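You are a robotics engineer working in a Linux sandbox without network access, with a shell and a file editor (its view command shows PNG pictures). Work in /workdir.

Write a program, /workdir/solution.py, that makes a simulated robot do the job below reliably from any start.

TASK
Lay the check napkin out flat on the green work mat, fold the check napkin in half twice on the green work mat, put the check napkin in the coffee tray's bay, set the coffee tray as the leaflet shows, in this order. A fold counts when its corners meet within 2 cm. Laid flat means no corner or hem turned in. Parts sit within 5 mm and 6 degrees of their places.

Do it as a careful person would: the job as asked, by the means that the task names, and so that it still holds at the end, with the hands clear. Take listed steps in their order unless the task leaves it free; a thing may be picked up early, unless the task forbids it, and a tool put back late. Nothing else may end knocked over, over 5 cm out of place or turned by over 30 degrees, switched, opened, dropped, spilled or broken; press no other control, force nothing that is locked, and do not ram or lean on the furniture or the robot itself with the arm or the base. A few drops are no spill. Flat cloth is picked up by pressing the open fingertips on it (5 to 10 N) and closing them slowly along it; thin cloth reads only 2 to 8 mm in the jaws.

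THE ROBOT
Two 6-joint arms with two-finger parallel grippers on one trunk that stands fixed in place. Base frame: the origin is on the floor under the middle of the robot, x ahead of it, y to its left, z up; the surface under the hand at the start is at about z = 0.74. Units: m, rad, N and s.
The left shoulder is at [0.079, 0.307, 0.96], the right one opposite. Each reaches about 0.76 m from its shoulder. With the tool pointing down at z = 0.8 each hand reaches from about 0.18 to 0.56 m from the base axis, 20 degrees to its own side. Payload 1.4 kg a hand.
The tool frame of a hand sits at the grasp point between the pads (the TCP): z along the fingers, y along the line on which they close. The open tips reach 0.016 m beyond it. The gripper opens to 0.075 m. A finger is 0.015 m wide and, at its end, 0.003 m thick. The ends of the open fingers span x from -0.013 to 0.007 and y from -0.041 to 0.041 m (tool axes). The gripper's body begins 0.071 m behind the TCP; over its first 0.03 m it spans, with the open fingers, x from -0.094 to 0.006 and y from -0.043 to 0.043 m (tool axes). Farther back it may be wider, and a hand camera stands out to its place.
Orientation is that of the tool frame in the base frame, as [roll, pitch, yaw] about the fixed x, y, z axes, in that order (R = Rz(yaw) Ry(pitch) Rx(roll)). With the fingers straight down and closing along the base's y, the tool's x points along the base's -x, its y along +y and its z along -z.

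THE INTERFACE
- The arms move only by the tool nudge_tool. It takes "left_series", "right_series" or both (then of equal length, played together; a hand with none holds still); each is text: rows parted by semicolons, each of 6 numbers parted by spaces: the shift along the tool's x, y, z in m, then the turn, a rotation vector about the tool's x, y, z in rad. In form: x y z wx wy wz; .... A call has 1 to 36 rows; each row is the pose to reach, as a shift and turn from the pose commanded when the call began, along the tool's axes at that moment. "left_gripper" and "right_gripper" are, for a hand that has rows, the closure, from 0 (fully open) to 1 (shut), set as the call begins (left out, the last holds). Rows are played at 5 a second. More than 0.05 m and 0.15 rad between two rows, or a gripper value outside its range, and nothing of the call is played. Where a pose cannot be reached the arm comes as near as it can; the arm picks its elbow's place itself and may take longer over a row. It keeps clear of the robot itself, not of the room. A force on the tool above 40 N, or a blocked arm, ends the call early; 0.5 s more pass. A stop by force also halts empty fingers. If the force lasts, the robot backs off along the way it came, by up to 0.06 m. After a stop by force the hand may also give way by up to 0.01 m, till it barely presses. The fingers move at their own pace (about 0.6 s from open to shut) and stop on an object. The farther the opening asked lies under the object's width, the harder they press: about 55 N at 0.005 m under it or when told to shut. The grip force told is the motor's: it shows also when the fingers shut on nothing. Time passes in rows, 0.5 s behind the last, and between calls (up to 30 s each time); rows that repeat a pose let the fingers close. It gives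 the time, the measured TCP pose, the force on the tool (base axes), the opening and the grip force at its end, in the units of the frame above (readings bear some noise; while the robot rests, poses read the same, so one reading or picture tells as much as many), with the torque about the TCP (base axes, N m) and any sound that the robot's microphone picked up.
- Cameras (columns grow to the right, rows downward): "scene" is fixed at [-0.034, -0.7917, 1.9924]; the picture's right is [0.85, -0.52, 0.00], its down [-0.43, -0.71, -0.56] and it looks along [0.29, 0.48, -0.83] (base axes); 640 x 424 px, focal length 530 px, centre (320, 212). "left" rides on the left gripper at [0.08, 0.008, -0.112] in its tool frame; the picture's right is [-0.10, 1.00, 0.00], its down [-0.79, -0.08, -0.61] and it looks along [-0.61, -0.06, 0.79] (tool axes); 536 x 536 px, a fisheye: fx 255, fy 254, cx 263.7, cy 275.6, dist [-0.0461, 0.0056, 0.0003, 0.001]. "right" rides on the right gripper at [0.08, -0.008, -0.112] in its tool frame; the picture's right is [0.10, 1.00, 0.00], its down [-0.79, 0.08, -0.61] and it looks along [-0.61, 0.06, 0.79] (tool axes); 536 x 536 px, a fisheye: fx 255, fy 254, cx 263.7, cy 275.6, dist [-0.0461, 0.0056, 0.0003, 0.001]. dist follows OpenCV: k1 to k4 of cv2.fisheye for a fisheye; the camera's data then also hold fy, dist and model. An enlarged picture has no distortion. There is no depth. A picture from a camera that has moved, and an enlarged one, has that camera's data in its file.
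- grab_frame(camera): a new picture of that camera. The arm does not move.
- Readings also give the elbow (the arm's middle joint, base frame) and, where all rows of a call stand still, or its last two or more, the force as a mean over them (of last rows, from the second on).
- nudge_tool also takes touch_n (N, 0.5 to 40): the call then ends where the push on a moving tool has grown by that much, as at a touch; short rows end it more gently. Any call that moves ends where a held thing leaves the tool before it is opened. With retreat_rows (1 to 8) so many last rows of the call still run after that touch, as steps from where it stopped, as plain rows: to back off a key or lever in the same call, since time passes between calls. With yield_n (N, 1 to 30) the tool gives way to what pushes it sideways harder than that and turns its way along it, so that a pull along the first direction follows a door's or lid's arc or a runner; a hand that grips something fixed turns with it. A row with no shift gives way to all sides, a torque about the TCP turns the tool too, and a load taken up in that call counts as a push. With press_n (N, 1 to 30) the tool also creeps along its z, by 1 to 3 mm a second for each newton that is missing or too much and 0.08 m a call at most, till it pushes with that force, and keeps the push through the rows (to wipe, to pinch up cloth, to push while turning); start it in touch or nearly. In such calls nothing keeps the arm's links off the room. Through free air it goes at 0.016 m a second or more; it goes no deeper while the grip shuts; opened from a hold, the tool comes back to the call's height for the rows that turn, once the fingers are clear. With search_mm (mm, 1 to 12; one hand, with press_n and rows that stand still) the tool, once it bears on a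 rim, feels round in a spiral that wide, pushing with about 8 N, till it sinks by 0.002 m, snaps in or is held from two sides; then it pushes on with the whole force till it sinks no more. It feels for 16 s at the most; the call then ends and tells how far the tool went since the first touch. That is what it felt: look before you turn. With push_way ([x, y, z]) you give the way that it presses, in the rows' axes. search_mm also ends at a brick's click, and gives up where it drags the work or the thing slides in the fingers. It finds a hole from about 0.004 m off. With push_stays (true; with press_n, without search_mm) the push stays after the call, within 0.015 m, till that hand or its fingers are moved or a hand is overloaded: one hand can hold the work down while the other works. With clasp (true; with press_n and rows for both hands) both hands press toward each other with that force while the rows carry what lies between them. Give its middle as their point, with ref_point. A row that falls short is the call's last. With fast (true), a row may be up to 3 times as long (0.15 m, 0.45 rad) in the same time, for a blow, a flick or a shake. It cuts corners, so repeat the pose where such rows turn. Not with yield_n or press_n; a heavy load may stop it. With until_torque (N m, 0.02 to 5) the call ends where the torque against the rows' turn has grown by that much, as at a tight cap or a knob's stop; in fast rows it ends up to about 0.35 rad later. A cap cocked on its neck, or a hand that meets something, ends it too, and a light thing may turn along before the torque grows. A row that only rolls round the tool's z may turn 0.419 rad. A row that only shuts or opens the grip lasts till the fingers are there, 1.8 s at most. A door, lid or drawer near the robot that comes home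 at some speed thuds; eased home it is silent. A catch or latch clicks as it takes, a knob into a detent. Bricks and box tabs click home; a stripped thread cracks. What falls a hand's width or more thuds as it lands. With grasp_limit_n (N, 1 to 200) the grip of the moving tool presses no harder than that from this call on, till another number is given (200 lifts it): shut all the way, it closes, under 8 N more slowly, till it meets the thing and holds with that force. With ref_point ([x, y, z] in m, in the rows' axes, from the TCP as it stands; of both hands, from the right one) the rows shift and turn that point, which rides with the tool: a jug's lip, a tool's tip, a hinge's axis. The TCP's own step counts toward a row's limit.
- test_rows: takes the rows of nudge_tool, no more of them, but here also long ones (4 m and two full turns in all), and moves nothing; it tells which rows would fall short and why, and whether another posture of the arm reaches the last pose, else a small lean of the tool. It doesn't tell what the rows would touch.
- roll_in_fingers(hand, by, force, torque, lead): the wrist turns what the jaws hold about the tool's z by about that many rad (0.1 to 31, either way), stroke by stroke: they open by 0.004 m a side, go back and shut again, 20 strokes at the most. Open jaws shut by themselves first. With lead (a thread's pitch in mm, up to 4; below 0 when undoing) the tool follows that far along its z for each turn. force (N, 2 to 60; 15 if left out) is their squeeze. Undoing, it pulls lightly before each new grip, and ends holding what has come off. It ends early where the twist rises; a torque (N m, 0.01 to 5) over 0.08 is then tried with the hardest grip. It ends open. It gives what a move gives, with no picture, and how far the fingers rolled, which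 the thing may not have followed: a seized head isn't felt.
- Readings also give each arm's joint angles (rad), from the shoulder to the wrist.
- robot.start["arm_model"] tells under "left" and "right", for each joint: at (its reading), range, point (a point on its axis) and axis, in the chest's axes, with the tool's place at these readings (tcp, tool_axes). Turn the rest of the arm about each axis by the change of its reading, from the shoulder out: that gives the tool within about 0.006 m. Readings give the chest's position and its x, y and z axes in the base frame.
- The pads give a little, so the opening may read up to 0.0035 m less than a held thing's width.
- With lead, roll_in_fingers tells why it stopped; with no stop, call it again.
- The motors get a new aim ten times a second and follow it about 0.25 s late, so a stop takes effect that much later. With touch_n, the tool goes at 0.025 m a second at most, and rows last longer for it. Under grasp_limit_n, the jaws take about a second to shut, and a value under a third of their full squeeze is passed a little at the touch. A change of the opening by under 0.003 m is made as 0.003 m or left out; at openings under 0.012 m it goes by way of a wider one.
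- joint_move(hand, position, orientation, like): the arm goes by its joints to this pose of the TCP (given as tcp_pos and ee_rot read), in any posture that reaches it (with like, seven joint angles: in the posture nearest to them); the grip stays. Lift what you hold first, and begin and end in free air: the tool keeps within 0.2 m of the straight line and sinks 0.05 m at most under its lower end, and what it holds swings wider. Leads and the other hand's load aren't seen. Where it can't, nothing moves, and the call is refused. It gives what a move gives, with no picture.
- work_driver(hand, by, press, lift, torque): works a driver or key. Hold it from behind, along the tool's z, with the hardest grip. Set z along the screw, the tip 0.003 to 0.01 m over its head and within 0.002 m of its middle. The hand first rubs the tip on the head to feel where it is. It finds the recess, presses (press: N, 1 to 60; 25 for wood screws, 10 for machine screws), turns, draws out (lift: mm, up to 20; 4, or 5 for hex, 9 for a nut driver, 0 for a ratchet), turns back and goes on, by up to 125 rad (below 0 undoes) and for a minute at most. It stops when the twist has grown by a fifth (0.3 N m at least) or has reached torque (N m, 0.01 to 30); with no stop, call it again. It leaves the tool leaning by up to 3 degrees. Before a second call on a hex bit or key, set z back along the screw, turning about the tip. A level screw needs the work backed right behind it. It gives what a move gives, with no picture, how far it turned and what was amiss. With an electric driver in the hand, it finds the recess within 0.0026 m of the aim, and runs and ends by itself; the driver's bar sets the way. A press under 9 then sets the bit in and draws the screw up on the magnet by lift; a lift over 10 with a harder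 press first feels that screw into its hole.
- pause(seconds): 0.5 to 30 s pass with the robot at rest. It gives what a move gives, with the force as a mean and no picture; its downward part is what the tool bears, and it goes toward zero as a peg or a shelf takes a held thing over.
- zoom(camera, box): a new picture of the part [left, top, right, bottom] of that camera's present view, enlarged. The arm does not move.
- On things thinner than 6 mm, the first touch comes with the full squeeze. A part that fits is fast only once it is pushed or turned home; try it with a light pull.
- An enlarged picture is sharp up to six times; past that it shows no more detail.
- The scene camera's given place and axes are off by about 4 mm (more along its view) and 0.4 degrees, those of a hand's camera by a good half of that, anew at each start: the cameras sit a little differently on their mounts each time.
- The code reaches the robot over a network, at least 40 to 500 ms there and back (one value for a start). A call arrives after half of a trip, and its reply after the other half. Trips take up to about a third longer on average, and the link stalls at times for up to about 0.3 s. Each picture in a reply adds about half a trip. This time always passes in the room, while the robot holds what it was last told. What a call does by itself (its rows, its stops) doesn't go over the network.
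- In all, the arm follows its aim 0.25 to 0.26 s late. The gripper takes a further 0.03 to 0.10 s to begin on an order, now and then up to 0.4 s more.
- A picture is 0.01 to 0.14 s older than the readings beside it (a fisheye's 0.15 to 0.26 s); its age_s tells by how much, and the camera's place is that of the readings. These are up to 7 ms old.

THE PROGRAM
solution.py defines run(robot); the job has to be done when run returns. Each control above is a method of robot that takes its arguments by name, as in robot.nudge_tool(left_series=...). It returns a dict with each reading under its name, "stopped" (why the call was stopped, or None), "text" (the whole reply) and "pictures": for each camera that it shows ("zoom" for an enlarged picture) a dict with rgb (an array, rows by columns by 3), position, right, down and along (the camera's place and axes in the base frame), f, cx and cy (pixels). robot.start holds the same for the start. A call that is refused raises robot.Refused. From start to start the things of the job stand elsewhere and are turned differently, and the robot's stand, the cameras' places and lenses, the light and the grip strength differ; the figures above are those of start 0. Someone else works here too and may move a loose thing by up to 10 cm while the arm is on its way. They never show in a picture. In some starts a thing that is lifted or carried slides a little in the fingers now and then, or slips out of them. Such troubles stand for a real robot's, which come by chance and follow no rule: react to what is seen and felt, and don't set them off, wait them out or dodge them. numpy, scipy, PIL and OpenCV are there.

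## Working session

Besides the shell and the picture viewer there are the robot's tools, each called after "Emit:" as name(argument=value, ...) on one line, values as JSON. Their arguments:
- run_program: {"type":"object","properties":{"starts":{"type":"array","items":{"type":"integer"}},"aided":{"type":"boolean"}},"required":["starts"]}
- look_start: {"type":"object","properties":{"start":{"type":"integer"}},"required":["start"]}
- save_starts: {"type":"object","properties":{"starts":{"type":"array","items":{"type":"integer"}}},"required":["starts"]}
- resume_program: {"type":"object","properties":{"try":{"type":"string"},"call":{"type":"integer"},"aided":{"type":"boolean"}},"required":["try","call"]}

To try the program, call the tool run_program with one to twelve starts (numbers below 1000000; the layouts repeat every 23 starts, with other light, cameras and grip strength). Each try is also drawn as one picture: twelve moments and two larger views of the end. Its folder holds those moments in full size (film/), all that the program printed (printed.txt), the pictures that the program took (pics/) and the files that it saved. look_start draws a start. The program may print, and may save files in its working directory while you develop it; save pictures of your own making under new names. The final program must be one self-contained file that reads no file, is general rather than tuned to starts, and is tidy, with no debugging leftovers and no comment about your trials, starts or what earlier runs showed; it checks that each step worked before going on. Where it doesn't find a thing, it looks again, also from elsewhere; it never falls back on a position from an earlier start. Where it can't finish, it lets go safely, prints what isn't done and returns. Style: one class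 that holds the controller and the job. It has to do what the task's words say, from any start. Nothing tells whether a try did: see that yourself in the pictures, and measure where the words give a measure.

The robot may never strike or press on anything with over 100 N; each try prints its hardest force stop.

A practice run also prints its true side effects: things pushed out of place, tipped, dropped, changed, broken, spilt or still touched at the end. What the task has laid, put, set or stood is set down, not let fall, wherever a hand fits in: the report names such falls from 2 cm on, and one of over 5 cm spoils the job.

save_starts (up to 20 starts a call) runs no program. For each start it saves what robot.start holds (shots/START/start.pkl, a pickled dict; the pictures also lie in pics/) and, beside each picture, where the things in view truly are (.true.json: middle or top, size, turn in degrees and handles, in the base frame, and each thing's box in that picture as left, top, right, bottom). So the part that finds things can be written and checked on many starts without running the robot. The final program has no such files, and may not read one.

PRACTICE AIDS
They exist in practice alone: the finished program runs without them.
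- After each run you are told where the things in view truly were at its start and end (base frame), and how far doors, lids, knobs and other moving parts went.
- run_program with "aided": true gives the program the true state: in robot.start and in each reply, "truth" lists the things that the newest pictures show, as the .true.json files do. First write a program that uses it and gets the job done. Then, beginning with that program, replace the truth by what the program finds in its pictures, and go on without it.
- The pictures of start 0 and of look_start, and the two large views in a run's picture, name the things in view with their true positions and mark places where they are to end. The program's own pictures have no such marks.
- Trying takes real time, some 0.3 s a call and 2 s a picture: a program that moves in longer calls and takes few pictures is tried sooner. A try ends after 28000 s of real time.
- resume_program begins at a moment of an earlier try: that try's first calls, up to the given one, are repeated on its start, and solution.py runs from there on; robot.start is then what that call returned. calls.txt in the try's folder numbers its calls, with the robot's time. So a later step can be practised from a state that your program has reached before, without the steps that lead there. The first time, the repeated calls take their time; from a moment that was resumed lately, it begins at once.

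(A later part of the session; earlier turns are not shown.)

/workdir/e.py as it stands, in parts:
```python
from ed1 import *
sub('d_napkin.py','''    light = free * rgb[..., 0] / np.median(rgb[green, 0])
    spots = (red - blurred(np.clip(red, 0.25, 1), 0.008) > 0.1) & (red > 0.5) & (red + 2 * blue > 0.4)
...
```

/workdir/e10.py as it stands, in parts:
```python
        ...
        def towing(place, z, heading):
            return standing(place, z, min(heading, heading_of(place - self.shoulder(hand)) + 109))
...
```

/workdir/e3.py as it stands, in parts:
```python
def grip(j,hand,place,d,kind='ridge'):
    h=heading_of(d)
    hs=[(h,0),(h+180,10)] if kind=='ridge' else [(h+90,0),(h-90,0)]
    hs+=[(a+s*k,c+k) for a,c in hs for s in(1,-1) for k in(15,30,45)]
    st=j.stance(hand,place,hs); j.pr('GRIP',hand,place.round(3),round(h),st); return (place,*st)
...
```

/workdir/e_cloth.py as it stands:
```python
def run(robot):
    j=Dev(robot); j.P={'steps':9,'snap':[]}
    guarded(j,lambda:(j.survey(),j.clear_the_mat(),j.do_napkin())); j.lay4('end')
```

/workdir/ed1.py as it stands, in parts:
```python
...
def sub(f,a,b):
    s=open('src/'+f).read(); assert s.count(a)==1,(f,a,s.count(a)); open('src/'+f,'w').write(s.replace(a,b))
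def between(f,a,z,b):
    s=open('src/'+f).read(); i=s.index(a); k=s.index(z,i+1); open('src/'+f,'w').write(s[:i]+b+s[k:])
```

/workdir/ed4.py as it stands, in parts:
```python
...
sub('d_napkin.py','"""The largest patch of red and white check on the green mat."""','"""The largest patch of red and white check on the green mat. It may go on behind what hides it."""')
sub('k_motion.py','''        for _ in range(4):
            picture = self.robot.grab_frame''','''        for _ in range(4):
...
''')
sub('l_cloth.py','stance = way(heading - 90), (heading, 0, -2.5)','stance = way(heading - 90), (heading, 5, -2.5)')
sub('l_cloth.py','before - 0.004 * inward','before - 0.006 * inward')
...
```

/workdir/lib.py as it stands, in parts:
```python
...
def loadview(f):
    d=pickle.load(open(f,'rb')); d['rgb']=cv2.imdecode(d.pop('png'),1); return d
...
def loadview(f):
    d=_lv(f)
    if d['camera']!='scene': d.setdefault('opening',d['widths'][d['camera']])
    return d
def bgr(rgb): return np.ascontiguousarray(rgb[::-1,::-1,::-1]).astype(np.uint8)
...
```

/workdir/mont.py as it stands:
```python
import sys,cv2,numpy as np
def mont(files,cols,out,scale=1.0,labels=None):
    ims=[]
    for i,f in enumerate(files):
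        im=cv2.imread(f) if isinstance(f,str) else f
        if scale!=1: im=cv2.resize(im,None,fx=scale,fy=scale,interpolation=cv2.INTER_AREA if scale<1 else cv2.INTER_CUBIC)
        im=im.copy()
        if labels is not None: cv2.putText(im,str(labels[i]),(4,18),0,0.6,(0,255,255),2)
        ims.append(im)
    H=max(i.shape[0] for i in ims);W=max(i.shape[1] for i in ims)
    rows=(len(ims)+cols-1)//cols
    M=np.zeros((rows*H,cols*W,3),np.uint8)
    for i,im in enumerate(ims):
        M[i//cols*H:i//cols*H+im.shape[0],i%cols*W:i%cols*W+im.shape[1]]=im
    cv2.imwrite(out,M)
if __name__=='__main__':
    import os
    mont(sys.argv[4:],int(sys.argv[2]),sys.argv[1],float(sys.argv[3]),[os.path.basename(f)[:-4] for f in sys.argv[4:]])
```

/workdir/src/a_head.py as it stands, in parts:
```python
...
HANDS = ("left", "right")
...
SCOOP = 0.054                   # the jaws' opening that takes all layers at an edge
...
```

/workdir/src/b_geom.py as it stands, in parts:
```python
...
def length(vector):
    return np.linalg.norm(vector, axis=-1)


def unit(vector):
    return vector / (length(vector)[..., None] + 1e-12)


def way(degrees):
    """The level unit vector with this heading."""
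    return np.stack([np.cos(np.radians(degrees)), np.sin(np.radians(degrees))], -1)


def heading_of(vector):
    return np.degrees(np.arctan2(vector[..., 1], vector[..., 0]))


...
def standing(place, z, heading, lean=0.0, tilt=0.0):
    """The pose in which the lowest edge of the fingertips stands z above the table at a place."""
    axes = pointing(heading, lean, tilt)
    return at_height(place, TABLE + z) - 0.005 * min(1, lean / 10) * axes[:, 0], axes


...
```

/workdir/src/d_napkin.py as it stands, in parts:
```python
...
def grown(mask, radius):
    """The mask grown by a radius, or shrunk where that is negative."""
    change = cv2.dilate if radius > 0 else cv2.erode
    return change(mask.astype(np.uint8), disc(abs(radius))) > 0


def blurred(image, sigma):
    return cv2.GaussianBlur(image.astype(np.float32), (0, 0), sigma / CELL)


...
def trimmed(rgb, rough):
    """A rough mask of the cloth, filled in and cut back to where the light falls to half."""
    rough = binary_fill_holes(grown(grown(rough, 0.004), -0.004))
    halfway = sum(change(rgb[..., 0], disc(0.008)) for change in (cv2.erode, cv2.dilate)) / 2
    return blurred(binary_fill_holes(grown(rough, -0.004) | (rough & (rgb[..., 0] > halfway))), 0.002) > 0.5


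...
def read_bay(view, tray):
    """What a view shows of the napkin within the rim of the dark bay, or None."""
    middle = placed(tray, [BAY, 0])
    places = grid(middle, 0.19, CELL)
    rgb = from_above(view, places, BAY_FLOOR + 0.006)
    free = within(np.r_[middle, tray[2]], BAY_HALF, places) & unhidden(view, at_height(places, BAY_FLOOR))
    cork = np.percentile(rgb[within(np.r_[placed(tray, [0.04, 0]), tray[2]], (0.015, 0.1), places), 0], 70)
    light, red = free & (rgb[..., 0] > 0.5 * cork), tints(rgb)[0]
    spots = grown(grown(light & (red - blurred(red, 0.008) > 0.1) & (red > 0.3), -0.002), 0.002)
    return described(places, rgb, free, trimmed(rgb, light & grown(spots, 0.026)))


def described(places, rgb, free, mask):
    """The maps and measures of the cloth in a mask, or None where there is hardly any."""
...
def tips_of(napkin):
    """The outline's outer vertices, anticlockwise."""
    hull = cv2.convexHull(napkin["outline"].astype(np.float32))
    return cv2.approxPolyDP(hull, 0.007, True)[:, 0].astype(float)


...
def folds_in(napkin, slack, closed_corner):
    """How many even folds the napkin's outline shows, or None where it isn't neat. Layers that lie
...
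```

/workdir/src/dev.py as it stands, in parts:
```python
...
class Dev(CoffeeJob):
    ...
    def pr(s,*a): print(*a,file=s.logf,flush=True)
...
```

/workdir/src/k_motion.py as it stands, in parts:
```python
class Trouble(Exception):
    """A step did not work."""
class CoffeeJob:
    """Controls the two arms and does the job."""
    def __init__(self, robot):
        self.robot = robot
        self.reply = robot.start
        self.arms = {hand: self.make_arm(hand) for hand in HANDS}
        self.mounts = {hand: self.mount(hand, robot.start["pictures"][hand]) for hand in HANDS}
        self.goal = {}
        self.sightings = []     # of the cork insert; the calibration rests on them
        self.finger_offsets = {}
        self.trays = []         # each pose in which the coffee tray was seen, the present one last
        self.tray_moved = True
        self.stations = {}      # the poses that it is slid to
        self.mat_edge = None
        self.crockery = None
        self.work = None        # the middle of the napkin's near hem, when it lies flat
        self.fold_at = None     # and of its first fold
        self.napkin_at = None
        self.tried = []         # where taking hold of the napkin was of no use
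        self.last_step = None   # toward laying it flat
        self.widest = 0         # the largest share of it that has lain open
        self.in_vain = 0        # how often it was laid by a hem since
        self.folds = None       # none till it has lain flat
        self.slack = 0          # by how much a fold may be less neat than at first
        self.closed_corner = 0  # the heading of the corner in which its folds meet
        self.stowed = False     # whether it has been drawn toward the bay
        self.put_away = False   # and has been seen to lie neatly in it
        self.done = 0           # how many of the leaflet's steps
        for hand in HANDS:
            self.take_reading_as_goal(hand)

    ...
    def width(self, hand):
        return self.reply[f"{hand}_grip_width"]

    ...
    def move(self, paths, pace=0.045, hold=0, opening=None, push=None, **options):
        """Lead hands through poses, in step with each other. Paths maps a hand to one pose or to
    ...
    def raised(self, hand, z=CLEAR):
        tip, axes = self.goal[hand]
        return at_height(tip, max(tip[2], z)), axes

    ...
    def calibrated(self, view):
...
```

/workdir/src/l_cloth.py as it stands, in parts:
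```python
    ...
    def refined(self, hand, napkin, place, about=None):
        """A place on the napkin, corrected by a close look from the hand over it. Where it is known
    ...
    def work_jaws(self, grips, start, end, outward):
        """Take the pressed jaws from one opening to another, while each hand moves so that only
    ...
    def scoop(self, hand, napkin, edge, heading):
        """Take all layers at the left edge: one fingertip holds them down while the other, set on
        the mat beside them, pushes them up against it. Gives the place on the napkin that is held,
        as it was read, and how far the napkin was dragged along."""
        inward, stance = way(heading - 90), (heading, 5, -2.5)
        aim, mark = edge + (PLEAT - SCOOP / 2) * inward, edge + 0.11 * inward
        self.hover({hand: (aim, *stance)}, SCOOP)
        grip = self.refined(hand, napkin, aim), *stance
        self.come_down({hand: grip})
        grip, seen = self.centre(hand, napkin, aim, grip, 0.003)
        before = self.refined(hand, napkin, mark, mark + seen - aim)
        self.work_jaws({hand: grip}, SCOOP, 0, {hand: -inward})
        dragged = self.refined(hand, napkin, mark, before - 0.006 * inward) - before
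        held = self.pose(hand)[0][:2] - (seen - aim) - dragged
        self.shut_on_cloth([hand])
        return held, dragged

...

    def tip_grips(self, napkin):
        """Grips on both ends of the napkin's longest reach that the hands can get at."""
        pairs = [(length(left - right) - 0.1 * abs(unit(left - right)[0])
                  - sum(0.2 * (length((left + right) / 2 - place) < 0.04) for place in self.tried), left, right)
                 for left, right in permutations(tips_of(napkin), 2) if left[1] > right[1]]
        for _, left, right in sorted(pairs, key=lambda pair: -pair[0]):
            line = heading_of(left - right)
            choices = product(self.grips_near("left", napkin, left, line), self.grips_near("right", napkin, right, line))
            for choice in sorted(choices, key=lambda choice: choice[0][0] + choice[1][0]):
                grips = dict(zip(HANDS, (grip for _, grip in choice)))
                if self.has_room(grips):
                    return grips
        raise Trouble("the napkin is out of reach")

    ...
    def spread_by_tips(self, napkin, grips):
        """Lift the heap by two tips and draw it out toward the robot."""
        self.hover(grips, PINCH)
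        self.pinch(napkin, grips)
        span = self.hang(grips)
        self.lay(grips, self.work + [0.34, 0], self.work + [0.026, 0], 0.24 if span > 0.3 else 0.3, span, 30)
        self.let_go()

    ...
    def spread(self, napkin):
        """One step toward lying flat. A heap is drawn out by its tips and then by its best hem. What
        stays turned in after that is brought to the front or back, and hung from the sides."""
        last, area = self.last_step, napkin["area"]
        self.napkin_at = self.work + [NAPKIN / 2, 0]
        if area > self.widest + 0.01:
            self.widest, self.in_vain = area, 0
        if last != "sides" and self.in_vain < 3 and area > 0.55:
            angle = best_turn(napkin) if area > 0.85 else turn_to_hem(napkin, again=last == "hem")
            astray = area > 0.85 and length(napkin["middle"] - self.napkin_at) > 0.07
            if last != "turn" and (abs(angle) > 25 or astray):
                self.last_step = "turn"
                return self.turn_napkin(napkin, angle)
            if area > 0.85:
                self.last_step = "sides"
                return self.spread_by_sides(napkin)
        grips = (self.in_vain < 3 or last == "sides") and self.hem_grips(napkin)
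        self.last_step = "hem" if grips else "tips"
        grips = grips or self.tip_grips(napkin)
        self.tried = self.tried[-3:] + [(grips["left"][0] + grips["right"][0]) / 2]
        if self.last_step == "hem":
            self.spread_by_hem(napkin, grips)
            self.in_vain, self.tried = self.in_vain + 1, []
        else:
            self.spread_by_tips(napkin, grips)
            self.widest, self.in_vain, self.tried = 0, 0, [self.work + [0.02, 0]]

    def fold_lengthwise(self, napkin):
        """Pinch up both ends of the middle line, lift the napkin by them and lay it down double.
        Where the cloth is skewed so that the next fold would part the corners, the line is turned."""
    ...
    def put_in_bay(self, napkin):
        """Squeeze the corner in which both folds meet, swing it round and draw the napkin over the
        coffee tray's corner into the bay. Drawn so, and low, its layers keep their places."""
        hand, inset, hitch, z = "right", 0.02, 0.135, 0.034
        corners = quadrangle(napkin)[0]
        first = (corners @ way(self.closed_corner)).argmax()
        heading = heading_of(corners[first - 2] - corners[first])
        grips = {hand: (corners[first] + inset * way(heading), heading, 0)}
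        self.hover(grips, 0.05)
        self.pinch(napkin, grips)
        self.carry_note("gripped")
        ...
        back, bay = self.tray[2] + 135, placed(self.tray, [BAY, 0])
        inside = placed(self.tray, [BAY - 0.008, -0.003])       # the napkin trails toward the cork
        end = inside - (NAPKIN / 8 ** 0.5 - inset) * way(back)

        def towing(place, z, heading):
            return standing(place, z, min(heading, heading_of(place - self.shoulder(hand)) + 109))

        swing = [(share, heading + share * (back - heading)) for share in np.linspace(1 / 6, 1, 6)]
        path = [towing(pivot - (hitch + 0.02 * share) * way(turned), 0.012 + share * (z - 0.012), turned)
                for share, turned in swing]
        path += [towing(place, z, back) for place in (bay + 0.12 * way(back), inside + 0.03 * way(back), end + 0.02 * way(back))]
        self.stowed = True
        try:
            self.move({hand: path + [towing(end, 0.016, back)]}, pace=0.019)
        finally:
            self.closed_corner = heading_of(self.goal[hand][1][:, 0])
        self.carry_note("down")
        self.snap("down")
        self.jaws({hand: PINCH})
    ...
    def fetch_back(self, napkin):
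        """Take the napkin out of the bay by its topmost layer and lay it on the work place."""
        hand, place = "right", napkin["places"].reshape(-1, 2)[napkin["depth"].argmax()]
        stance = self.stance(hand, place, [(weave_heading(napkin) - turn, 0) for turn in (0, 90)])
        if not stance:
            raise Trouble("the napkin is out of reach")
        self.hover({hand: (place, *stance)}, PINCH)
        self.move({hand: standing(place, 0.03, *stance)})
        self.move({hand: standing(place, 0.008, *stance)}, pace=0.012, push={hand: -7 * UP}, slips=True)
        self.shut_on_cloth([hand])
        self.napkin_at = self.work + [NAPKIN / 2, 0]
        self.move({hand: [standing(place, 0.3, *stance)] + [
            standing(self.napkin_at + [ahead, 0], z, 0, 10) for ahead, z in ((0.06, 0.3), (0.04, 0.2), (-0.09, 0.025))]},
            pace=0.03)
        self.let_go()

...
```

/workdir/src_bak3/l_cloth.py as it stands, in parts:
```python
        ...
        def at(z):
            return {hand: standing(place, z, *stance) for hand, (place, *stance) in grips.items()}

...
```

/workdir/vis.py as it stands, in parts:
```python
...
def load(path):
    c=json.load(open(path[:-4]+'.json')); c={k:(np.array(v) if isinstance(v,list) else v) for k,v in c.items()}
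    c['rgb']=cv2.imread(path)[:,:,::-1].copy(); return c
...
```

```bash
cd /workdir; cp -r src src_bak15; cat ed1.py; cat > ed20.py <<'EOF'
from ed1 import *
# 1 swing
sub('l_cloth.py','''        path = [towing(pivot - (hitch + 0.02 * share) * way(turned), 0.012 + share * (z - 0.012), turned)
                for share, turned in swing]
''','''        path = [towing(pivot - (hitch + 0.034 * share ** 0.6) * way(turned), 0.016 + share * (z - 0.016),
                       turned + np.interp(share, [0, 0.3, 1], [0, 20, 14])) for share, turned in swing]
''')
sub('l_cloth.py','''coffee tray's corner into the bay. Drawn so, and low, its layers keep their places."""''','''coffee tray's corner into the bay. Drawn so, and low, its layers keep their places. The hand
        turns ahead of the swing, which keeps the leading side from rolling under."""''')
# 2 tips
between('l_cloth.py','    def tip_grips(self, napkin):','            line = heading_of(left - right)\n            choices','''    def tip_grips(self, napkin, again):
        """Grips on both ends of the napkin's longest reach that the hands can get at. Where it has
        just been drawn out, one of them is the tip that hung lowest, and no tip serves three times."""
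        def merit(left, right):
            tries = sum(length((left + right) / 2 - place) < 0.04 for place in self.tried)
            tries += sum(again and length(np.array([left, right]) - place).min() < 0.09 for place in self.held_twice)
            return length(left - right) - 0.1 * abs(unit(left - right)[0]) + 2 * again * max(left[0], right[0]) - 0.2 * tries

        pairs = [(left, right) for left, right in permutations(tips_of(napkin), 2) if left[1] > right[1]]
        for left, right in sorted(pairs, key=lambda pair: -merit(*pair)):
''')
sub('l_cloth.py','''        grips = grips or self.tip_grips(napkin)
''','''        grips = grips or self.tip_grips(napkin, again=last == "tips")
''')
sub('l_cloth.py','''            self.spread_by_tips(napkin, grips)
            self.widest, self.in_vain, self.tried = 0, 0, [self.work + [0.02, 0]]
''','''            self.spread_by_tips(napkin, grips)
            nearer = min(HANDS, key=lambda hand: grips[hand][0][0])
            self.held_twice = [self.goal[nearer][0][:2]] if last == "tips" else []
            self.widest, self.in_vain, self.tried = 0, 0, []
''')
sub('k_motion.py','''        self.last_step = None   # toward''','''        self.held_twice = []    # where a tip lies that has been held twice running
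        self.last_step = None   # toward''')
# 3 thick scoop
sub('l_cloth.py','''        dragged = self.refined(hand, napkin, mark, before - 0.006 * inward) - before
''','''        self.pr("SCOOPED", self.width(hand))
        if self.width(hand) > 0.0055 + 2 * self.slack:
            self.work_jaws({hand: (grip[0] + SCOOP / 2 * inward, *stance)}, 0, SCOOP, {hand: -inward})
            self.move({hand: self.raised(hand)})
            raise Trouble("the cloth has bunched in the jaws")
        dragged = self.refined(hand, napkin, mark, before - 0.006 * inward) - before
''')
# 4 fetch back
sub('l_cloth.py','''            standing(self.napkin_at + [ahead, 0], z, 0, 10) for ahead, z in ((0.06, 0.3), (0.04, 0.2), (-0.09, 0.025))]},
''','''            standing(self.work + [0.11, aside], z, 20, 10) for aside, z in ((0.05, 0.3), (0.04, 0.2), (-0.12, 0.025))]},
''')
# 5 bay
sub('d_napkin.py','''    spots = grown(grown(light & (red - blurred(red, 0.008) > 0.1) & (red > 0.3), -0.002), 0.002)
    return described(places, rgb, free, trimmed(rgb, light & grown(spots, 0.026)))
''','''    vivid = np.interp(np.percentile(rgb[free, 0], 70), [225, 250], [1, 0.4])
    spots = grown(grown(light & (red - blurred(red, 0.008) > 0.1 * vivid) & (red > 0.3 * vivid), -0.002), 0.002)
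    count, labels = cv2.connectedComponents(trimmed(rgb, light & grown(spots, 0.026)).astype(np.uint8))
    return described(places, rgb, free, labels == 1 + np.bincount(labels[spots], minlength=count + 1)[1:].argmax())
''')
EOF
python3 ed20.py; cat ex.py e_cloth.py > e10.py; ./mk.sh e10.py; cat lib.py; cat t74.py; ls -t t*.py | head -8; grep -l read_bay t*.py
```

```text
import re
def sub(f,a,b):
    s=open('src/'+f).read(); assert s.count(a)==1,(f,a,s.count(a)); open('src/'+f,'w').write(s.replace(a,b))
def between(f,a,z,b):
    s=open('src/'+f).read(); i=s.index(a); k=s.index(z,i+1); open('src/'+f,'w').write(s[:i]+b+s[k:])
import glob,pickle,json
src=''.join(open(f).read() for f in sorted(glob.glob('/workdir/src/?_*.py')))
exec(src)
np.set_printoptions(precision=4,suppress=True,linewidth=170)
from mont import mont
A=np.array
def loadview(f):
    d=pickle.load(open(f,'rb')); d['rgb']=cv2.imdecode(d.pop('png'),1); return d
def things(st): return json.load(open(f'/workdir/shots/{st%23}/pics/000_scene.true.json'))['things']
def thing(t,n):
    t=t['things'] if isinstance(t,dict) else t
    r=[x for x in t if x['name']==n]; return r[0] if r else None
class Fake:
    def __init__(s,st): s.start=pickle.load(open(f'/workdir/shots/{st}/start.pkl','rb'))
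    def grab_frame(s,camera): return s.start
_lv=loadview
def loadview(f):
    d=_lv(f)
    if d['camera']!='scene': d.setdefault('opening',d['widths'][d['camera']])
    return d
def bgr(rgb): return np.ascontiguousarray(rgb[::-1,::-1,::-1]).astype(np.uint8)
def limits(v):
    out=[]
    for n,h in(('coffee tray',TRAY_HALF),('crockery tray',CROCKERY_HALF)):
        t=thing(v['truth'],n) if v.get('truth') else None
        if t: out.append((A([*t['centre'][:2],t['yaw']+90]),h+0.008))
    return out
def draw(n,k=1.5):
    rgb=n['rgb'].copy(); rgb[~n['free']]*=0.5; im=cv2.resize(bgr(rgb),None,fx=k,fy=k); top=n['places'][-1,-1]
    px=lambda p:tuple(int(x) for x in np.rint(((top-A(p)[:2])[::-1]/CELL+.5)*k-.5))
    return im,px
# dry run over all layouts: routes, carry, square_up
import sys,pickle
exec(open('solution.py').read())
from lib import loadview,things,thing,mont
class R:
    Refused=KeyError
    def __init__(s,st): s.start=pickle.load(open(f'shots/{st}/start.pkl','rb'))
ims=[]
def fake_napkin(c,half):
    places=grid(c,.29,CELL); mask=within(np.r_[c,0],half,places); rgb=np.random.rand(*mask.shape,3).astype(np.float32)*200
    return described(places,rgb,np.ones_like(mask),mask)
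for st in range(23):
    j=Dev(R(st)); j.pr=lambda *a:None; T=things(st)
    P=lambda n:A([*thing(T,n)['centre'][:2],wrap(thing(T,n)['yaw']+90)])
    j.trays=[P('coffee tray')]; j.crockery=P('crockery tray'); m=[x for x in T if 'mat' in x['name']]
    j.crockery[2]=(j.crockery[2]+90)%180-90
    sc=j.robot.start['pictures']['scene']; v={**sc,'camera':'scene','axes':A([sc[a] for a in('right','down','along')])}
    j.mat_edge=survey_mat([v],j.tray)[0]
    leans=[]
    def play(series,opening=None,**o):
        for h,q in series.items():
            j.arms[h].update(sent=q[-1]); (EL if h=='right' else LL).append(min(x[2] for x in q) if h=='right' else np.degrees(np.arccos(-forward(j.arms[h],A(q))[1][:,2,2])).max()); leans.append(np.degrees(np.arccos(-forward(j.arms[h],A(q))[1][:,2,2])).max() if h=='right' else 0)
    j.play=play; j.look=lambda h:None; j.read_napkin=lambda v,p,h=0:fake_napkin(p+[0,.083],(.083,.083)); j.pose=lambda h:j.goal[h]; j.refined=lambda h,n,p,a=None:p; j.lay4=lambda t:0; EL=[]; LL=[]; j.holds_cloth=lambda h:True; j.settle=lambda *a,**k:0
    poses=[]; out=[]
    def slide(name,within=0):
        t=j.stations[name]; r=j.route_to(t); g=j.rim_grip([j.tray]+r); poses.extend(r); j.trays.append(t); out.append('%s %s %d'%(name[:2],g[0].round(2).tolist(),np.degrees(np.arccos(-g[1][2,2]))))
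    j.slide_tray=slide; j.pinch=lambda n,g,*a,**k:j.move({h:standing(p,.012,*s) for h,(p,*s) in g.items()})
    try:
        j.clear_the_mat(); leans.clear(); EL.clear(); LL.clear(); pc=j.press_on_cloth; PE=[]; j.press_on_cloth=lambda *a,**k:(pc(*a,**k),PE.append(j.arms['right']['joints'][2])); j.fold_over(fake_napkin(j.fold_at+[.068,0],(.083,.168))); out.append('f2 y %.3f elbow %.2f/%.2f pin %d'%(j.fold_at[1],min(EL),min(PE),max(LL))); leans.clear(); j.closed_corner=135
        j.put_in_bay(fake_napkin(j.fold_at+[.082,-.082],(.083,.083))); out.append('carry %d'%max(leans))
        j.shut_on_cloth=lambda h:0; j.fetch_back(fake_napkin(placed(j.tray,[BAY,0]),(.083,.083)))
        for n in('square','beside','square','home'): slide(n)
    except Trouble as e: out.append('TROUBLE %s'%e)
    print(st,'%.3f'%j.mat_edge,j.stations['home'].round(2),*out)
    pl=grid((.55,-.35),(.45,.65),.004); im=np.ascontiguousarray(from_above(v,pl,TABLE)[::-1,::-1,::-1]).astype(np.uint8)
    for p in poses[::2]+[j.stations['aside']]:
        c=placed(p,TRAY_HALF*A([[1,1],[1,-1],[-1,-1],[-1,1]])); cv2.polylines(im,[np.rint((pl[-1,-1]-c)[:,::-1]/.004).astype(np.int32)],True,(0,0,255) if p is j.stations['aside'] else (0,255,255),1)
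    ims.append(im)
mont(ims,5,'v/a.png',.95,[str(i) for i in range(23)])
t94.py
t93.py
t74.py
t92.py
tops2.py
t91.py
t90.py
t88.py
t75.py
t76.py
```

```bash
cd /workdir; cat src/b_geom.py src/c_tray.py; sed -n 246,266p src/l_cloth.py
```

```text
# ---------------------------------------------------------------- geometry

def rotation(vector):
    return Rotation.from_rotvec(vector).as_matrix()


def rotation_vector(matrix):
    return Rotation.from_matrix(matrix).as_rotvec()


def about_z(degrees):
    return rotation(np.multiply.outer(np.radians(degrees), UP))


def length(vector):
    return np.linalg.norm(vector, axis=-1)


def unit(vector):
    return vector / (length(vector)[..., None] + 1e-12)


def way(degrees):
    """The level unit vector with this heading."""
    return np.stack([np.cos(np.radians(degrees)), np.sin(np.radians(degrees))], -1)


def heading_of(vector):
    return np.degrees(np.arctan2(vector[..., 1], vector[..., 0]))


def wrap(degrees):
    return (degrees + 180) % 360 - 180


def at_height(place, z):
    place = np.asarray(place, float)[..., :2]
    return np.concatenate([place, np.zeros_like(place[..., :1]) + np.asarray(z)[..., None]], -1)


def placed(pose, points):
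    """Points of a thing's own frame in the base frame, for its pose (x, y, heading)."""
    return pose[:2] + np.asarray(points, float)[..., :2] @ about_z(pose[2])[:2, :2].T


def unplaced(pose, points):
    """Points of the base frame in a thing's own frame."""
    return (np.asarray(points, float)[..., :2] - pose[:2]) @ about_z(pose[2])[:2, :2]


def pointing(heading, lean=0.0, tilt=0.0):
    """Tool axes: fingers down and closing across the heading; the tips lean ahead and tilt left."""
    return (about_z(heading) @ rotation([np.radians(tilt), 0, 0]) @ rotation([0, -np.radians(lean), 0])
            @ np.diag([-1.0, 1.0, -1.0]))


def standing(place, z, heading, lean=0.0, tilt=0.0):
    """The pose in which the lowest edge of the fingertips stands z above the table at a place."""
    axes = pointing(heading, lean, tilt)
    return at_height(place, TABLE + z) - 0.005 * min(1, lean / 10) * axes[:, 0], axes


def forward(arm, joints):
    """TCP, tool axes, joint points and joint axes as the motors read them, for rows of angles."""
    turn = np.tile(np.eye(3), (len(joints), 1, 1))
    shift = np.zeros((len(joints), 3))
    points, axes = [], []
    for axis, point, angle in zip(arm["axis"], arm["point"], (joints - arm["at"]).T):
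        points.append(turn @ point + shift)
        axes.append(turn @ axis)
        step = rotation(angle[:, None] * axis)
        shift = shift + np.einsum("nij,nj->ni", turn, point - step @ point)
        turn = turn @ step
    return turn @ arm["tcp"] + shift, turn @ arm["axes"], np.stack(points, 1), np.stack(axes, 1)


def true_pose(arm, joints, error):
    """Fingertips, tool axes and Jacobian, given the joints' offsets and the arm's shift."""
    tcp, axes, points, joint_axes = forward(arm, joints + error[:6])
    tip = tcp + TIP * axes[:, :, 2]
    return tip + error[6:9], axes, np.concatenate([np.cross(joint_axes, tip[:, None] - points), joint_axes], 2)


def inverse(arm, tips, axes):
    """Joint angles for rows of poses, and which of them the arm reaches with room to spare."""
    tips, axes = np.reshape(tips, (-1, 3)), np.reshape(axes, (-1, 3, 3))
    bearing = heading_of(tips - arm["point"][0])
    joints = np.tile([0, 0.5, 1.5, 0.8, 1.57, 0], (len(tips), 1))
    joints[:, 0] = np.radians(bearing) * arm["axis"][0, 2]
    roll = np.radians(wrap(heading_of(axes[:, :, 1]) - 90 - bearing))
    joints[:, 5] = -np.clip(roll, -2, 2) * np.sign(arm["axis"][5] @ arm["axes"][:, 2])
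    weight = np.array([1, 1, 1, 0.2, 0.2, 0.2])
    for _ in range(14):
        tip, now, jacobian = true_pose(arm, joints, arm["error"])
        miss = np.c_[tips - tip, rotation_vector(axes @ now.transpose(0, 2, 1))] * weight
        if length(miss).max() < 3e-5:
            break
        jacobian = jacobian * weight
        normal = jacobian @ jacobian.transpose(0, 2, 1) + 1e-5 * np.eye(6)
        step = np.linalg.solve(normal, jacobian @ miss[..., None])[..., 0]
        step *= np.minimum(1, 0.5 / (np.abs(step).max(1, keepdims=True) + 1e-9))
        joints = np.clip(joints + step, arm["low"], arm["high"])
    return joints, length(miss) < 4e-4


def leaning_inverse(arm, tips, axes):
    """As inverse, but the tool leans away from the shoulder, and turns a little, as each pose needs."""
    joints, reached = inverse(arm, tips, axes)
    angles = np.radians(np.arange(3, 76, 3))
    for turn in (0, 10, -10, 20, -20):
        short = np.flatnonzero(~reached)
        if len(short):
            across = unit(np.cross(tips[short] - arm["point"][0], UP))
            leans = rotation((across[:, None] * angles[:, None]).reshape(-1, 3)) @ about_z(turn)
            found, good = inverse(arm, np.repeat(tips[short], len(angles), 0),
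                                  leans @ np.repeat(axes[short], len(angles), 0))
            good = good.reshape(len(short), -1)
            joints[short] = found.reshape(len(short), -1, 6)[np.arange(len(short)), good.argmax(1)]
            reached[short] = good.any(1)
    return joints, reached


# ---------------------------------------------------------------- pictures

def project(view, points):
    """Pixels (column, row) of points; far outside the picture where the lens can't see them."""
    local = (np.asarray(points, float) - view["position"]) @ view["axes"].T
    radius = np.hypot(local[..., 0], local[..., 1]) + 1e-12
    angle = np.arctan2(radius, local[..., 2])
    if "dist" in view:
        spread = angle * np.polyval(np.r_[view["dist"][::-1], 1], angle ** 2)
        spread += 200 * np.maximum(spread - 0.97 * len(view["rgb"]) / 2 / view["f"], 0)
    else:
        spread = np.tan(np.minimum(angle, 1.5))
    focal = np.array([view["f"], view.get("fy", view["f"])])
    return local[..., :2] * (spread / radius)[..., None] * focal + [view["cx"], view["cy"]]


def sample(image, pixels):
    return map_coordinates(image, np.moveaxis(pixels, -1, 0)[::-1], order=1)


def shifted(view, change, pivot):
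    """The view with its camera turned about the pivot by change[:3] and moved by change[3:]."""
    turn = rotation(change[:3])
    return {**view, "axes": view["axes"] @ turn.T,
            "position": pivot + turn @ (view["position"] - pivot) + change[3:]}


def grid(middle, half, cell):
    """Level places round a middle; x grows with the row and y with the column."""
    xs, ys = (np.arange(-round(h / cell), round(h / cell) + 1) * cell for h in np.ones(2) * half)
    return np.stack(np.meshgrid(xs + middle[0], ys + middle[1], indexing="ij"), -1)


def from_above(view, places, z):
    """The colours that the view shows at a grid of places on one level; black where unseen."""
    pixels = project(view, at_height(places, z)).astype(np.float32)
    return cv2.remap(view["rgb"], pixels, None, cv2.INTER_LINEAR).astype(np.float32)


def finger_offset(wide, narrow):
    """How far to the side of their places a hand's camera shows its fingertips, or None. The two
    views differ only in the opening of the jaws."""
    places = grid((0, 0), (0.003, 0.028), 0.0002)
    before, after = (from_above({**view, "position": view["mount"][0], "axes": view["mount"][1]}, places, 0.0)
                     for view in (wide, narrow))
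    change = length(cv2.GaussianBlur(after - before, (0, 0), 1.5))
    aside = places[0, :, 1]
    finger = change > max(18, 4 * np.median(change[:, np.abs(aside) < 0.01]))
    left, right = (np.median(np.where(finger & (side * aside > 0.01), side * aside, 1).min(1)) for side in (1, -1))
    return (left - right) / 2 if abs(left + right - narrow["opening"]) < 0.0025 else None


def tints(rgb):
    """Red and blue against green, as logarithms: they change little with the light's strength."""
    logs = np.log(rgb.astype(np.float32) + 8)
    return logs[..., 0] - logs[..., 1], logs[..., 2] - logs[..., 1]


def best_match(image, places, pattern, half, headings, margin):
    """Score and pose (x, y, heading) at which a pattern, a function of own places, fits best."""
    cell = places[1, 0, 0] - places[0, 0, 0]
    inside = ((places > places[0, 0] + margin) & (places < places[-1, -1] - margin)).all(-1)
    own = grid((0, 0), half, cell)
    best = (-1.0, None)
    for heading in headings:
        value = pattern(own @ about_z(heading)[:2, :2])
        known = ~np.isnan(value)
        value = np.where(known, value - np.nanmean(value), 0).astype(np.float32)
        mask = known.astype(np.float32)
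        total, squares, overlap = (cv2.filter2D(a, -1, b, borderType=cv2.BORDER_CONSTANT) for a, b
                                   in ((image, mask), (image ** 2, mask), (image, value)))
        spread = np.maximum(squares - total ** 2 / mask.sum(), 0.01 * mask.sum() * image.var())
        score = inside * overlap / np.sqrt(spread * (value ** 2).sum() + 1e-9)
        peak = np.unravel_index(score.argmax(), score.shape)
        if score[peak] > best[0]:
            best = (score[peak], np.r_[places[peak], heading])
    return best


def edge_profiles(image, view, points, outward, reach):
    """Each outline point's pixel, the picture's direction across it, and the values that way."""
    pixels = project(view, points)
    along = project(view, points + 1e-3 * np.cross(outward, UP)) - pixels
    across = unit(along[:, ::-1] * [1, -1])
    across *= np.sign(((project(view, points + 1e-3 * outward) - pixels) * across).sum(1))[:, None]
    offsets = np.arange(-reach, reach + 0.01, 0.25)
    return pixels, across, offsets, sample(image, pixels[:, None] + offsets[:, None] * across[:, None])


# ---------------------------------------------------------------- finding the trays and the mat

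def cork_pattern(own):
    """One on the cork and zero in its holes and round it, with the cork's middle as origin."""
    near, far, half = CORK_SPAN
    x, y = own[..., 0] + (near + far) / 2, own[..., 1]
    beyond = np.maximum(np.maximum(near - x, x - far), np.abs(y) - half)
    value = beyond < 0
    for hole_x, hole_y, radius in HOLES.values():
        value &= np.hypot(x - hole_x, y - hole_y) > 0.9 * radius
    return np.where(beyond < 0.016, value, np.nan)


def cork_outline():
    """Points on the holes' rims and on the cork's sides, and the way off the cork at each."""
    near, far, half = CORK_SPAN
    ring, run = way(np.arange(0, 360, 12)), np.linspace(-0.85, 0.85, 18)[:, None]
    middle, halves = np.array([(near + far) / 2, 0]), np.array([(far - near) / 2, half])
    points = [np.array(hole[:2]) + hole[2] * ring for hole in HOLES.values()]
    points += [middle + halves * (way(side) + run * way(side + 90)) for side in (0, 90, 180, 270)]
    return np.vstack(points), np.vstack([-ring] * len(HOLES) + [way(np.repeat([0, 90, 180, 270], len(run)))])


def corkness(rgb):
    return np.clip(rgb[..., 0] - 0.6 * rgb[..., 2], 0, None)


def search_cork(view, middle, half, headings):
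    """Score and rough pose of the coffee tray near a place."""
    places = grid(middle, np.asarray(half) + 0.15, 0.005)
    image, seen = corkness(from_above(view, places, CORK_TOP)), unhidden(view, at_height(places, CORK_TOP))
    image[~seen] = 0.4 * np.percentile(image, 98)
    score, pose = best_match(image, places, cork_pattern, 0.175, headings, margin=0.15)
    return score, np.r_[placed(pose, [-np.mean(CORK_SPAN[:2]), 0]), pose[2]]


def fit_cork(view, tray, pivot, leeway, parts=()):
    """The camera's change that lays the cork's outline on its edges, its covariance, the share
    of the outline that was found, and the median miss in pixels. Parts hide some of it."""
    own, outward = cork_outline()
    points = at_height(placed(tray, own), CORK_TOP)
    outward = at_height(outward, 0.0) @ about_z(tray[2]).T
    shown = unhidden(view, points + 0.008 * outward) & (sample(covered(view, parts) * 1.0, project(view, points)) == 0)
    points, outward = points[shown], outward[shown]
    if shown.sum() < 20:
        return np.zeros(6), np.eye(6), 0.0, np.inf
    image = corkness(view["rgb"])
    scale = view["f"] / length(points.mean(0) - view["position"])
    leeway = np.r_[leeway, 0.5]     # the last unknown: how many pixels the bright cork blooms
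    change = np.zeros(7)
    for reach in (0.009, 0.006, 0.004, 0.002, 0.001):
        pixels, across, offsets, values = edge_profiles(
            image, shifted(view, change[:6], pivot), points, outward, max(reach * scale, 1.5) + 1.5)
        level = np.percentile(values[:, 0], 80)
        fall = values[:, :-4] - values[:, 4:]
        edge = (fall[:, 1:-1] >= fall[:, :-2]) & (fall[:, 1:-1] > fall[:, 2:])
        edge &= (fall[:, 1:-1] > 0.06 * level) & (values[:, :-6] > 0.65 * level)
        seen = edge.any(1)
        if seen.mean() < 0.15:
            return change[:6], np.eye(6), 0.0, np.inf
        edges = (pixels + offsets[3:-3][edge.argmax(1)][:, None] * across)[seen]

        def misses(change):
            off = project(shifted(view, change[:6], pivot), points[seen]) - edges
            return np.r_[(off * across[seen]).sum(1) + change[6], change / leeway]

        fit = least_squares(misses, change, loss="cauchy", f_scale=0.7, x_scale=leeway, max_nfev=15)
        change = fit.x
    miss = np.abs(fit.fun[:-7])
    covariance = np.linalg.inv(fit.jac.T @ fit.jac + np.diag(0.1 / leeway ** 2))[:6, :6]
    return change[:6], covariance, (miss < 0.8).sum() / len(seen), np.median(miss)


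def greenness(rgb):
    red, blue = tints(rgb)
    return np.clip(np.minimum(-(red + blue) / 2, -2 * red), 0, 0.2)


def crockery_pattern(own):
    beyond = (np.abs(own) - CROCKERY_HALF).max(-1)
    return np.where(beyond < 0.025, beyond > 0, np.nan)


def survey_mat(views, tray):
    """The x of the mat's near edge, and the crockery tray's pose and score."""
    places = grid((0.5, 0.15), (0.45, 0.65), 0.005)
    green = np.max([greenness(from_above(view, places, TABLE + 0.003)) for view in views], 0)
    profile = np.percentile(green[:, np.abs(places[0, :, 1] - 0.05) < 0.4], 80, axis=1)
    near = places[(np.convolve(profile > 0.5 * profile.max(), np.ones(4))[3:] == 4).argmax(), 0, 0] - 0.0025
    on_mat = (places[..., 0] > near) & (places[..., 0] < near + MAT_DEPTH) & ~within(tray, TRAY_HALF + 0.02, places)
    white = np.max([from_above(view, places, TABLE + 0.003).min(-1) for view in views], 0)
    lure = np.where(on_mat, green + 0.1 * (1 - np.minimum(white / 160, 1)), 0.15).astype(np.float32)
    score, crockery = best_match(lure, places, crockery_pattern, 0.24, np.arange(-30, 31, 3), 0.1)
    return near, crockery, score
        self.nap("hang")
        return self.span() - 0.003

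    def spread_by_tips(self, napkin, grips):
        """Lift the heap by two tips and draw it out toward the robot."""
        self.hover(grips, PINCH)
        self.pinch(napkin, grips)
        span = self.hang(grips)
        self.lay(grips, self.work + [0.34, 0], self.work + [0.026, 0], 0.24 if span > 0.3 else 0.3, span, 30)
        self.let_go()

    def spread_by_hem(self, napkin, grips):
        """Lift the napkin by a hem, lay it down with the same face up and stroke out the pinches."""
        left, right = (grips[hand][0] for hand in HANDS)
        self.hover(grips, PINCH)
        self.pinch(napkin, {"left": grips["left"]})
        tip, axes = self.goal["left"]
        self.move({"left": (at_height(tip[:2] + 0.015 * unit(right - left), TABLE + 0.04), axes)}, pace=0.015)
        self.pinch(napkin, {"right": grips["right"]})
        span = self.hang(grips)
        start, end = self.work - [0.05, 0], self.work + [0.31, 0]
```

```bash
cd /workdir; cat > t95.py <<'EOF'
from lib import *
ims=[];names=[]
for d in sorted(glob.glob('runs/11[23]_start*')):
    for f in sorted(glob.glob(d+'/state_bay*.pkl')):
        n=int(f.split('bay')[-1][:-4]); S=pickle.load(open(f,'rb')); v=loadview(d+'/view%03d.pkl'%n)
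        if v['camera']!='right': continue
        j=CoffeeJob.__new__(CoffeeJob); j.__dict__.update(S); v=j.calibrated(v)
        out=[]
        for g in (1,1.5,2.2):
            w={**v,'rgb':np.clip(v['rgb']*float(g),0,255).astype(np.uint8)}
            r=read_bay(w,j.tray)
            if r: out.append('%.3f %s p70 %d'%(r['area'],folds_in(r,0.014,j.closed_corner),np.percentile(r['rgb'][r['free'],0],70)))
            else: out.append('None')
        print(d[-11:],n,out)
EOF
python3 t95.py; sed -i 's/j.settle=lambda \*a,\*\*k:0/j.settle=lambda *a,**k:0; j.width=lambda h:0.002/' t74.py; python3 t74.py
```

```text
112_start60 31 ['0.270 2 p70 215', '0.274 2 p70 255', '0.306 None p70 255']
112_start61 44 ['0.257 2 p70 254', '0.258 2 p70 255', '0.158 None p70 255']
112_start62 59 ['0.233 None p70 241', '0.287 None p70 255', '0.261 None p70 255']
112_start64 34 ['0.255 2 p70 254', '0.301 2 p70 255', '0.436 None p70 255']
112_start65 31 ['0.254 2 p70 228', '0.258 2 p70 255', '0.266 2 p70 255']
112_start66 31 ['0.258 2 p70 234', '0.266 2 p70 255', '0.283 None p70 255']
112_start67 31 ['0.256 2 p70 250', '0.260 2 p70 255', '0.221 2 p70 255']
112_start68 31 ['0.264 2 p70 229', '0.271 2 p70 255', '0.273 2 p70 255']
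112_start69 42 ['0.268 2 p70 245', '0.325 None p70 255', '0.229 None p70 255']
113_start70 32 ['0.254 2 p70 231', '0.264 2 p70 255', '0.315 None p70 255']
113_start74 32 ['0.252 2 p70 236', '0.258 2 p70 255', '0.296 None p70 255']
113_start75 31 ['0.258 2 p70 241', '0.273 None p70 255', '0.224 None p70 255']
113_start77 41 ['0.249 2 p70 246', '0.264 2 p70 255', '0.319 None p70 255']
113_start78 31 ['0.226 None p70 252', '0.319 None p70 255', '0.277 None p70 255']
113_start79 32 ['0.184 None p70 227', '0.201 None p70 255', '0.244 None p70 255']
113_start81 32 ['0.261 2 p70 253', '0.273 2 p70 255', '0.263 None p70 255']
0 0.268 [ 0.57 -0.35 15.  ] as [-0.11, 0.12] 0 f2 y -0.084 elbow 0.65/0.94 pin 45 carry 2 sq [-0.11, -0.12] 0 be [-0.21, 0.0] 0 sq [-0.21, 0.0] 0 ho [-0.06, 0.12] 0
1 0.273 [  0.52  -0.32 -11.  ] as [-0.06, -0.12] 0 f2 y -0.084 elbow 0.64/0.94 pin 45 carry 2 sq [-0.11, -0.12] 0 be [-0.21, 0.0] 0 sq [-0.21, 0.0] 0 ho [-0.06, 0.12] 0
2 0.258 [ 0.54 -0.33  5.  ] as [-0.06, -0.12] 0 f2 y -0.104 elbow 0.85/1.09 pin 45 carry 3 sq [-0.11, -0.12] 0 be [-0.21, 0.0] 0 sq [-0.21, 0.0] 0 ho [-0.06, 0.12] 0
3 0.217 [ 0.44 -0.15 -4.  ] as [-0.06, -0.12] 0 f2 y -0.084 elbow 0.64/0.94 pin 45 carry 2 sq [-0.11, -0.12] 0 be [-0.21, 0.0] 0 sq [-0.21, 0.0] 0 ho [-0.06, 0.12] 0
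4 0.273 [ 0.56 -0.21 -2.  ] as [-0.06, -0.12] 0 f2 y -0.084 elbow 0.64/0.94 pin 45 carry 2 sq [-0.11, -0.12] 0 be [-0.21, 0.0] 0 sq [-0.21, 0.0] 0 ho [-0.11, -0.12] 0
5 0.222 [ 0.52 -0.12 10.  ] as [-0.06, -0.12] 0 f2 y -0.084 elbow 0.64/0.94 pin 45 carry 2 sq [-0.11, -0.12] 0 be [-0.21, 0.0] 0 sq [-0.21, 0.0] 0 ho [-0.11, -0.12] 0
6 0.253 [  0.57  -0.4  -14.  ] as [-0.11, -0.12] 0 f2 y -0.132 elbow 1.06/1.26 pin 45 carry 6 sq [-0.16, -0.12] 0 be [-0.21, 0.0] 0 sq [-0.21, 0.0] 0 ho [-0.11, 0.12] 0
7 0.203 [ 0.56 -0.05  2.  ] as [-0.06, -0.12] 0 f2 y -0.084 elbow 0.65/0.94 pin 45 carry 2 sq [-0.06, -0.12] 0 be [-0.21, 0.0] 0 sq [-0.21, 0.0] 0 ho [-0.06, -0.12] 0
8 0.268 [ 0.62 -0.19  4.  ] as [-0.11, -0.12] 0 f2 y -0.084 elbow 0.64/0.94 pin 45 carry 2 sq [-0.11, -0.12] 0 be [-0.21, 0.0] 0 sq [-0.21, 0.0] 0 ho [-0.11, -0.12] 0
9 0.268 [  0.54  -0.2  -16.  ] as [-0.06, -0.12] 0 f2 y -0.084 elbow 0.64/0.94 pin 45 carry 2 sq [-0.11, -0.12] 0 be [-0.21, 0.0] 0 sq [-0.21, 0.0] 0 ho [-0.11, -0.12] 0
10 0.322 [ 0.55 -0.27  6.  ] as [-0.11, -0.12] 0 f2 y -0.147 elbow 0.78/1.03 pin 47 carry 6 sq [-0.16, 0.12] 0 be [-0.21, 0.0] 0 sq [-0.21, 0.0] 0 ho [-0.06, 0.12] 0
11 0.273 [ 0.54 -0.22  4.  ] as [-0.06, -0.12] 0 f2 y -0.084 elbow 0.64/0.94 pin 45 carry 2 sq [-0.11, -0.12] 0 be [-0.21, 0.0] 0 sq [-0.21, 0.0] 0 ho [-0.06, 0.12] 0
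12 0.182 [ 0.42 -0.2   1.  ] as [-0.06, -0.12] 0 f2 y -0.084 elbow 0.65/0.94 pin 45 carry 2 sq [-0.06, -0.12] 0 be [-0.21, 0.0] 0 sq [-0.21, 0.0] 0 ho [-0.06, -0.12] 0
13 0.302 [ 0.6  -0.18 15.  ] as [-0.11, -0.12] 0 f2 y -0.118 elbow 0.72/0.99 pin 45 carry 2 sq [-0.16, -0.12] 0 be [-0.21, 0.0] 0 sq [-0.21, 0.0] 0 ho [-0.11, 0.12] 0
14 0.307 [ 0.61 -0.25  3.  ] as [-0.11, -0.12] 0 f2 y -0.125 elbow 0.73/1.00 pin 45 carry 3 sq [-0.16, -0.12] 0 be [-0.21, 0.0] 0 sq [-0.21, 0.0] 0 ho [-0.11, 0.12] 0
15 0.268 [ 0.63 -0.16 -1.  ] as [-0.11, -0.12] 0 f2 y -0.084 elbow 0.65/0.94 pin 45 carry 2 sq [-0.11, -0.12] 0 be [-0.21, 0.0] 0 sq [-0.21, 0.0] 0 ho [-0.11, -0.12] 0
16 0.268 [ 0.55 -0.14 -1.  ] as [-0.06, -0.12] 0 f2 y -0.084 elbow 0.65/0.94 pin 45 carry 2 sq [-0.11, -0.12] 0 be [-0.21, 0.0] 0 sq [-0.21, 0.0] 0 ho [-0.11, -0.12] 0
17 0.263 [ 0.61 -0.21  1.  ] as [-0.11, -0.12] 0 f2 y -0.084 elbow 0.64/0.94 pin 45 carry 2 sq [-0.11, -0.12] 0 be [-0.21, 0.0] 0 sq [-0.21, 0.0] 0 ho [-0.11, -0.12] 0
18 0.312 [ 0.57 -0.32  0.  ] as [-0.11, -0.12] 0 f2 y -0.132 elbow 0.75/1.01 pin 45 carry 3 sq [-0.16, 0.12] 0 be [-0.21, 0.0] 0 sq [-0.21, 0.0] 0 ho [-0.11, 0.12] 0
19 0.278 [ 0.54 -0.31  3.  ] as [-0.06, -0.12] 0 f2 y -0.087 elbow 0.65/0.95 pin 45 carry 2 sq [-0.11, -0.12] 0 be [-0.21, 0.0] 0 sq [-0.21, 0.0] 0 ho [-0.06, 0.12] 0
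20 0.258 [ 0.54 -0.32  2.  ] as [-0.06, -0.12] 0 f2 y -0.084 elbow 0.65/0.94 pin 45 carry 2 sq [-0.11, -0.12] 0 be [-0.21, 0.0] 0 sq [-0.21, 0.0] 0 ho [-0.06, 0.12] 0
21 0.273 [ 0.51 -0.1  -1.  ] as [-0.06, -0.12] 0 f2 y -0.084 elbow 0.64/0.94 pin 45 carry 2 sq [-0.11, -0.12] 0 be [-0.21, 0.0] 0 sq [-0.21, 0.0] 0 ho [-0.11, -0.12] 0
22 0.268 [  0.53  -0.28 -11.  ] as [-0.06, -0.12] 0 f2 y -0.084 elbow 0.64/0.94 pin 45 carry 2 sq [-0.11, -0.12] 0 be [-0.21, 0.0] 0 sq [-0.21, 0.0] 0 ho [-0.06, 0.12] 0
```

```bash
cd /workdir; ls runs/113_start70 | grep -v -E '^(view|state|top)' ; ls runs/113_start70/pics | head -8; ls runs/113_start70/pics | wc -l; head -c 1500 runs/113_start70/calls.txt; echo; cat runs/113_start70/pics/$(ls runs/113_start70/pics | grep json | grep -v true | sed -n 5p) | head -c 900; nproc; python3 -c "import pyflakes" 
```

```text
calls.txt
film
film.png
log.txt
pics
printed.txt
solution.py
000_left.json
000_left.png
000_right.json
000_right.png
000_scene.json
000_scene.png
003_scene.json
003_scene.png
70
1 2.3 s nudge_tool
2 3.5 s pause
3 3.8 s grab_frame
4 6.8 s nudge_tool
5 8.1 s pause
6 8.3 s grab_frame
7 9.8 s nudge_tool
8 11.1 s pause
9 11.3 s grab_frame
10 14.7 s nudge_tool
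11 15.9 s pause
12 16.2 s grab_frame
13 20.2 s nudge_tool
14 21.5 s pause
15 21.7 s grab_frame
16 23.2 s nudge_tool
17 24.5 s pause
18 24.7 s grab_frame
19 28.2 s nudge_tool
20 29.4 s pause
21 29.7 s grab_frame
22 31.2 s nudge_tool
23 32.4 s pause
24 32.7 s grab_frame
25 36.6 s nudge_tool
26 37.8 s pause
27 38.0 s grab_frame
28 41.3 s nudge_tool
29 42.6 s pause
30 42.9 s grab_frame
31 45.1 s nudge_tool
32 46.3 s nudge_tool
33 50.7 s nudge_tool
34 52.2 s nudge_tool
35 54.8 s nudge_tool
36 56.0 s pause
37 56.3 s grab_frame
38 60.8 s nudge_tool
39 62.0 s pause
40 62.3 s grab_frame
41 66.7 s nudge_tool
42 68.0 s pause
43 68.2 s grab_frame
44 69.8 s pause
45 70.0 s grab_frame
46 71.7 s nudge_tool
47 73.3 s nudge_tool
48 76.4 s nudge_tool
49 77.8 s nudge_tool
50 79.0 s nudge_tool
51 82.0 s nudge_tool
52 83.0 s nudge_tool
53 84.3 s nudge_tool
54 85.2 s nudge_tool
55 86.2 s nudge_tool
56 87.2 s nudge_tool
57 88.2 s nudge_tool
58 89.4 s nudge_tool
59 90.4 s nudge_tool
60 91.4 s nudge_tool
61 92.4 s nudge_tool
62 93.6 s nudge_tool
63 96.4 s nudge_tool
64 100.9 s nudge_tool
65 102.2 s nudge_tool
66 103.6 s nudge_tool
67 107.0 s nudge_tool
68 108.2 s pause
69 108.5 s grab_frame
70 112.8 s nudge_tool
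71 114.0 s pause
72 114.3 s grab_frame
73 116.0 s nudge_tool
74 117.6 s nudge_tool
75 119.9 s nudge_tool
76 120.9 
{"position": [0.3637, -0.3586, 1.1208], "right": [-0.2841, 0.9582, -0.0362], "down": [0.4953, 0.1789, 0.8502], "along": [0.821, 0.2235, -0.5253], "f": 255.0, "cx": 263.7, "cy": 275.6, "fy": 254.0, "dist": [-0.0461, 0.0056, 0.0003, 0.001], "model": "fisheye", "age_s": 0.216}2Traceback (most recent call last):
  File "<string>", line 1, in <module>
    import pyflakes
ModuleNotFoundError: No module named 'pyflakes'
```

```bash
cd /workdir; cat > t96.py <<'EOF'
from lib import *
ims=[];names=[]
for d,n in (('112_start64',34),('112_start69',42),('113_start75',31),('113_start81',32),('112_start61',44)):
    d='runs/'+d; S=pickle.load(open(d+'/state_bay%d.pkl'%n,'rb')); v=loadview(d+'/view%03d.pkl'%n)
    j=CoffeeJob.__new__(CoffeeJob); j.__dict__.update(S); v=j.calibrated(v)
    for g in (1,1.5,2):
        w={**v,'rgb':np.clip(v['rgb']*float(g),0,255).astype(np.uint8)}
        r=read_bay(w,j.tray); rgb=r['rgb'].copy(); rgb[grown(r['mask'],.002)&~r['mask']]=(0,0,255)
        ims.append(cv2.resize(bgr(rgb),None,fx=1.6,fy=1.6)); names.append('%s %.1f'%(d[-2:],g))
mont(ims[0::3]+ims[1::3]+ims[2::3],5,'v/a.png',1,names[0::3]+names[1::3]+names[2::3])
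EOF
python3 t96.py
```

```text
(no output)
```

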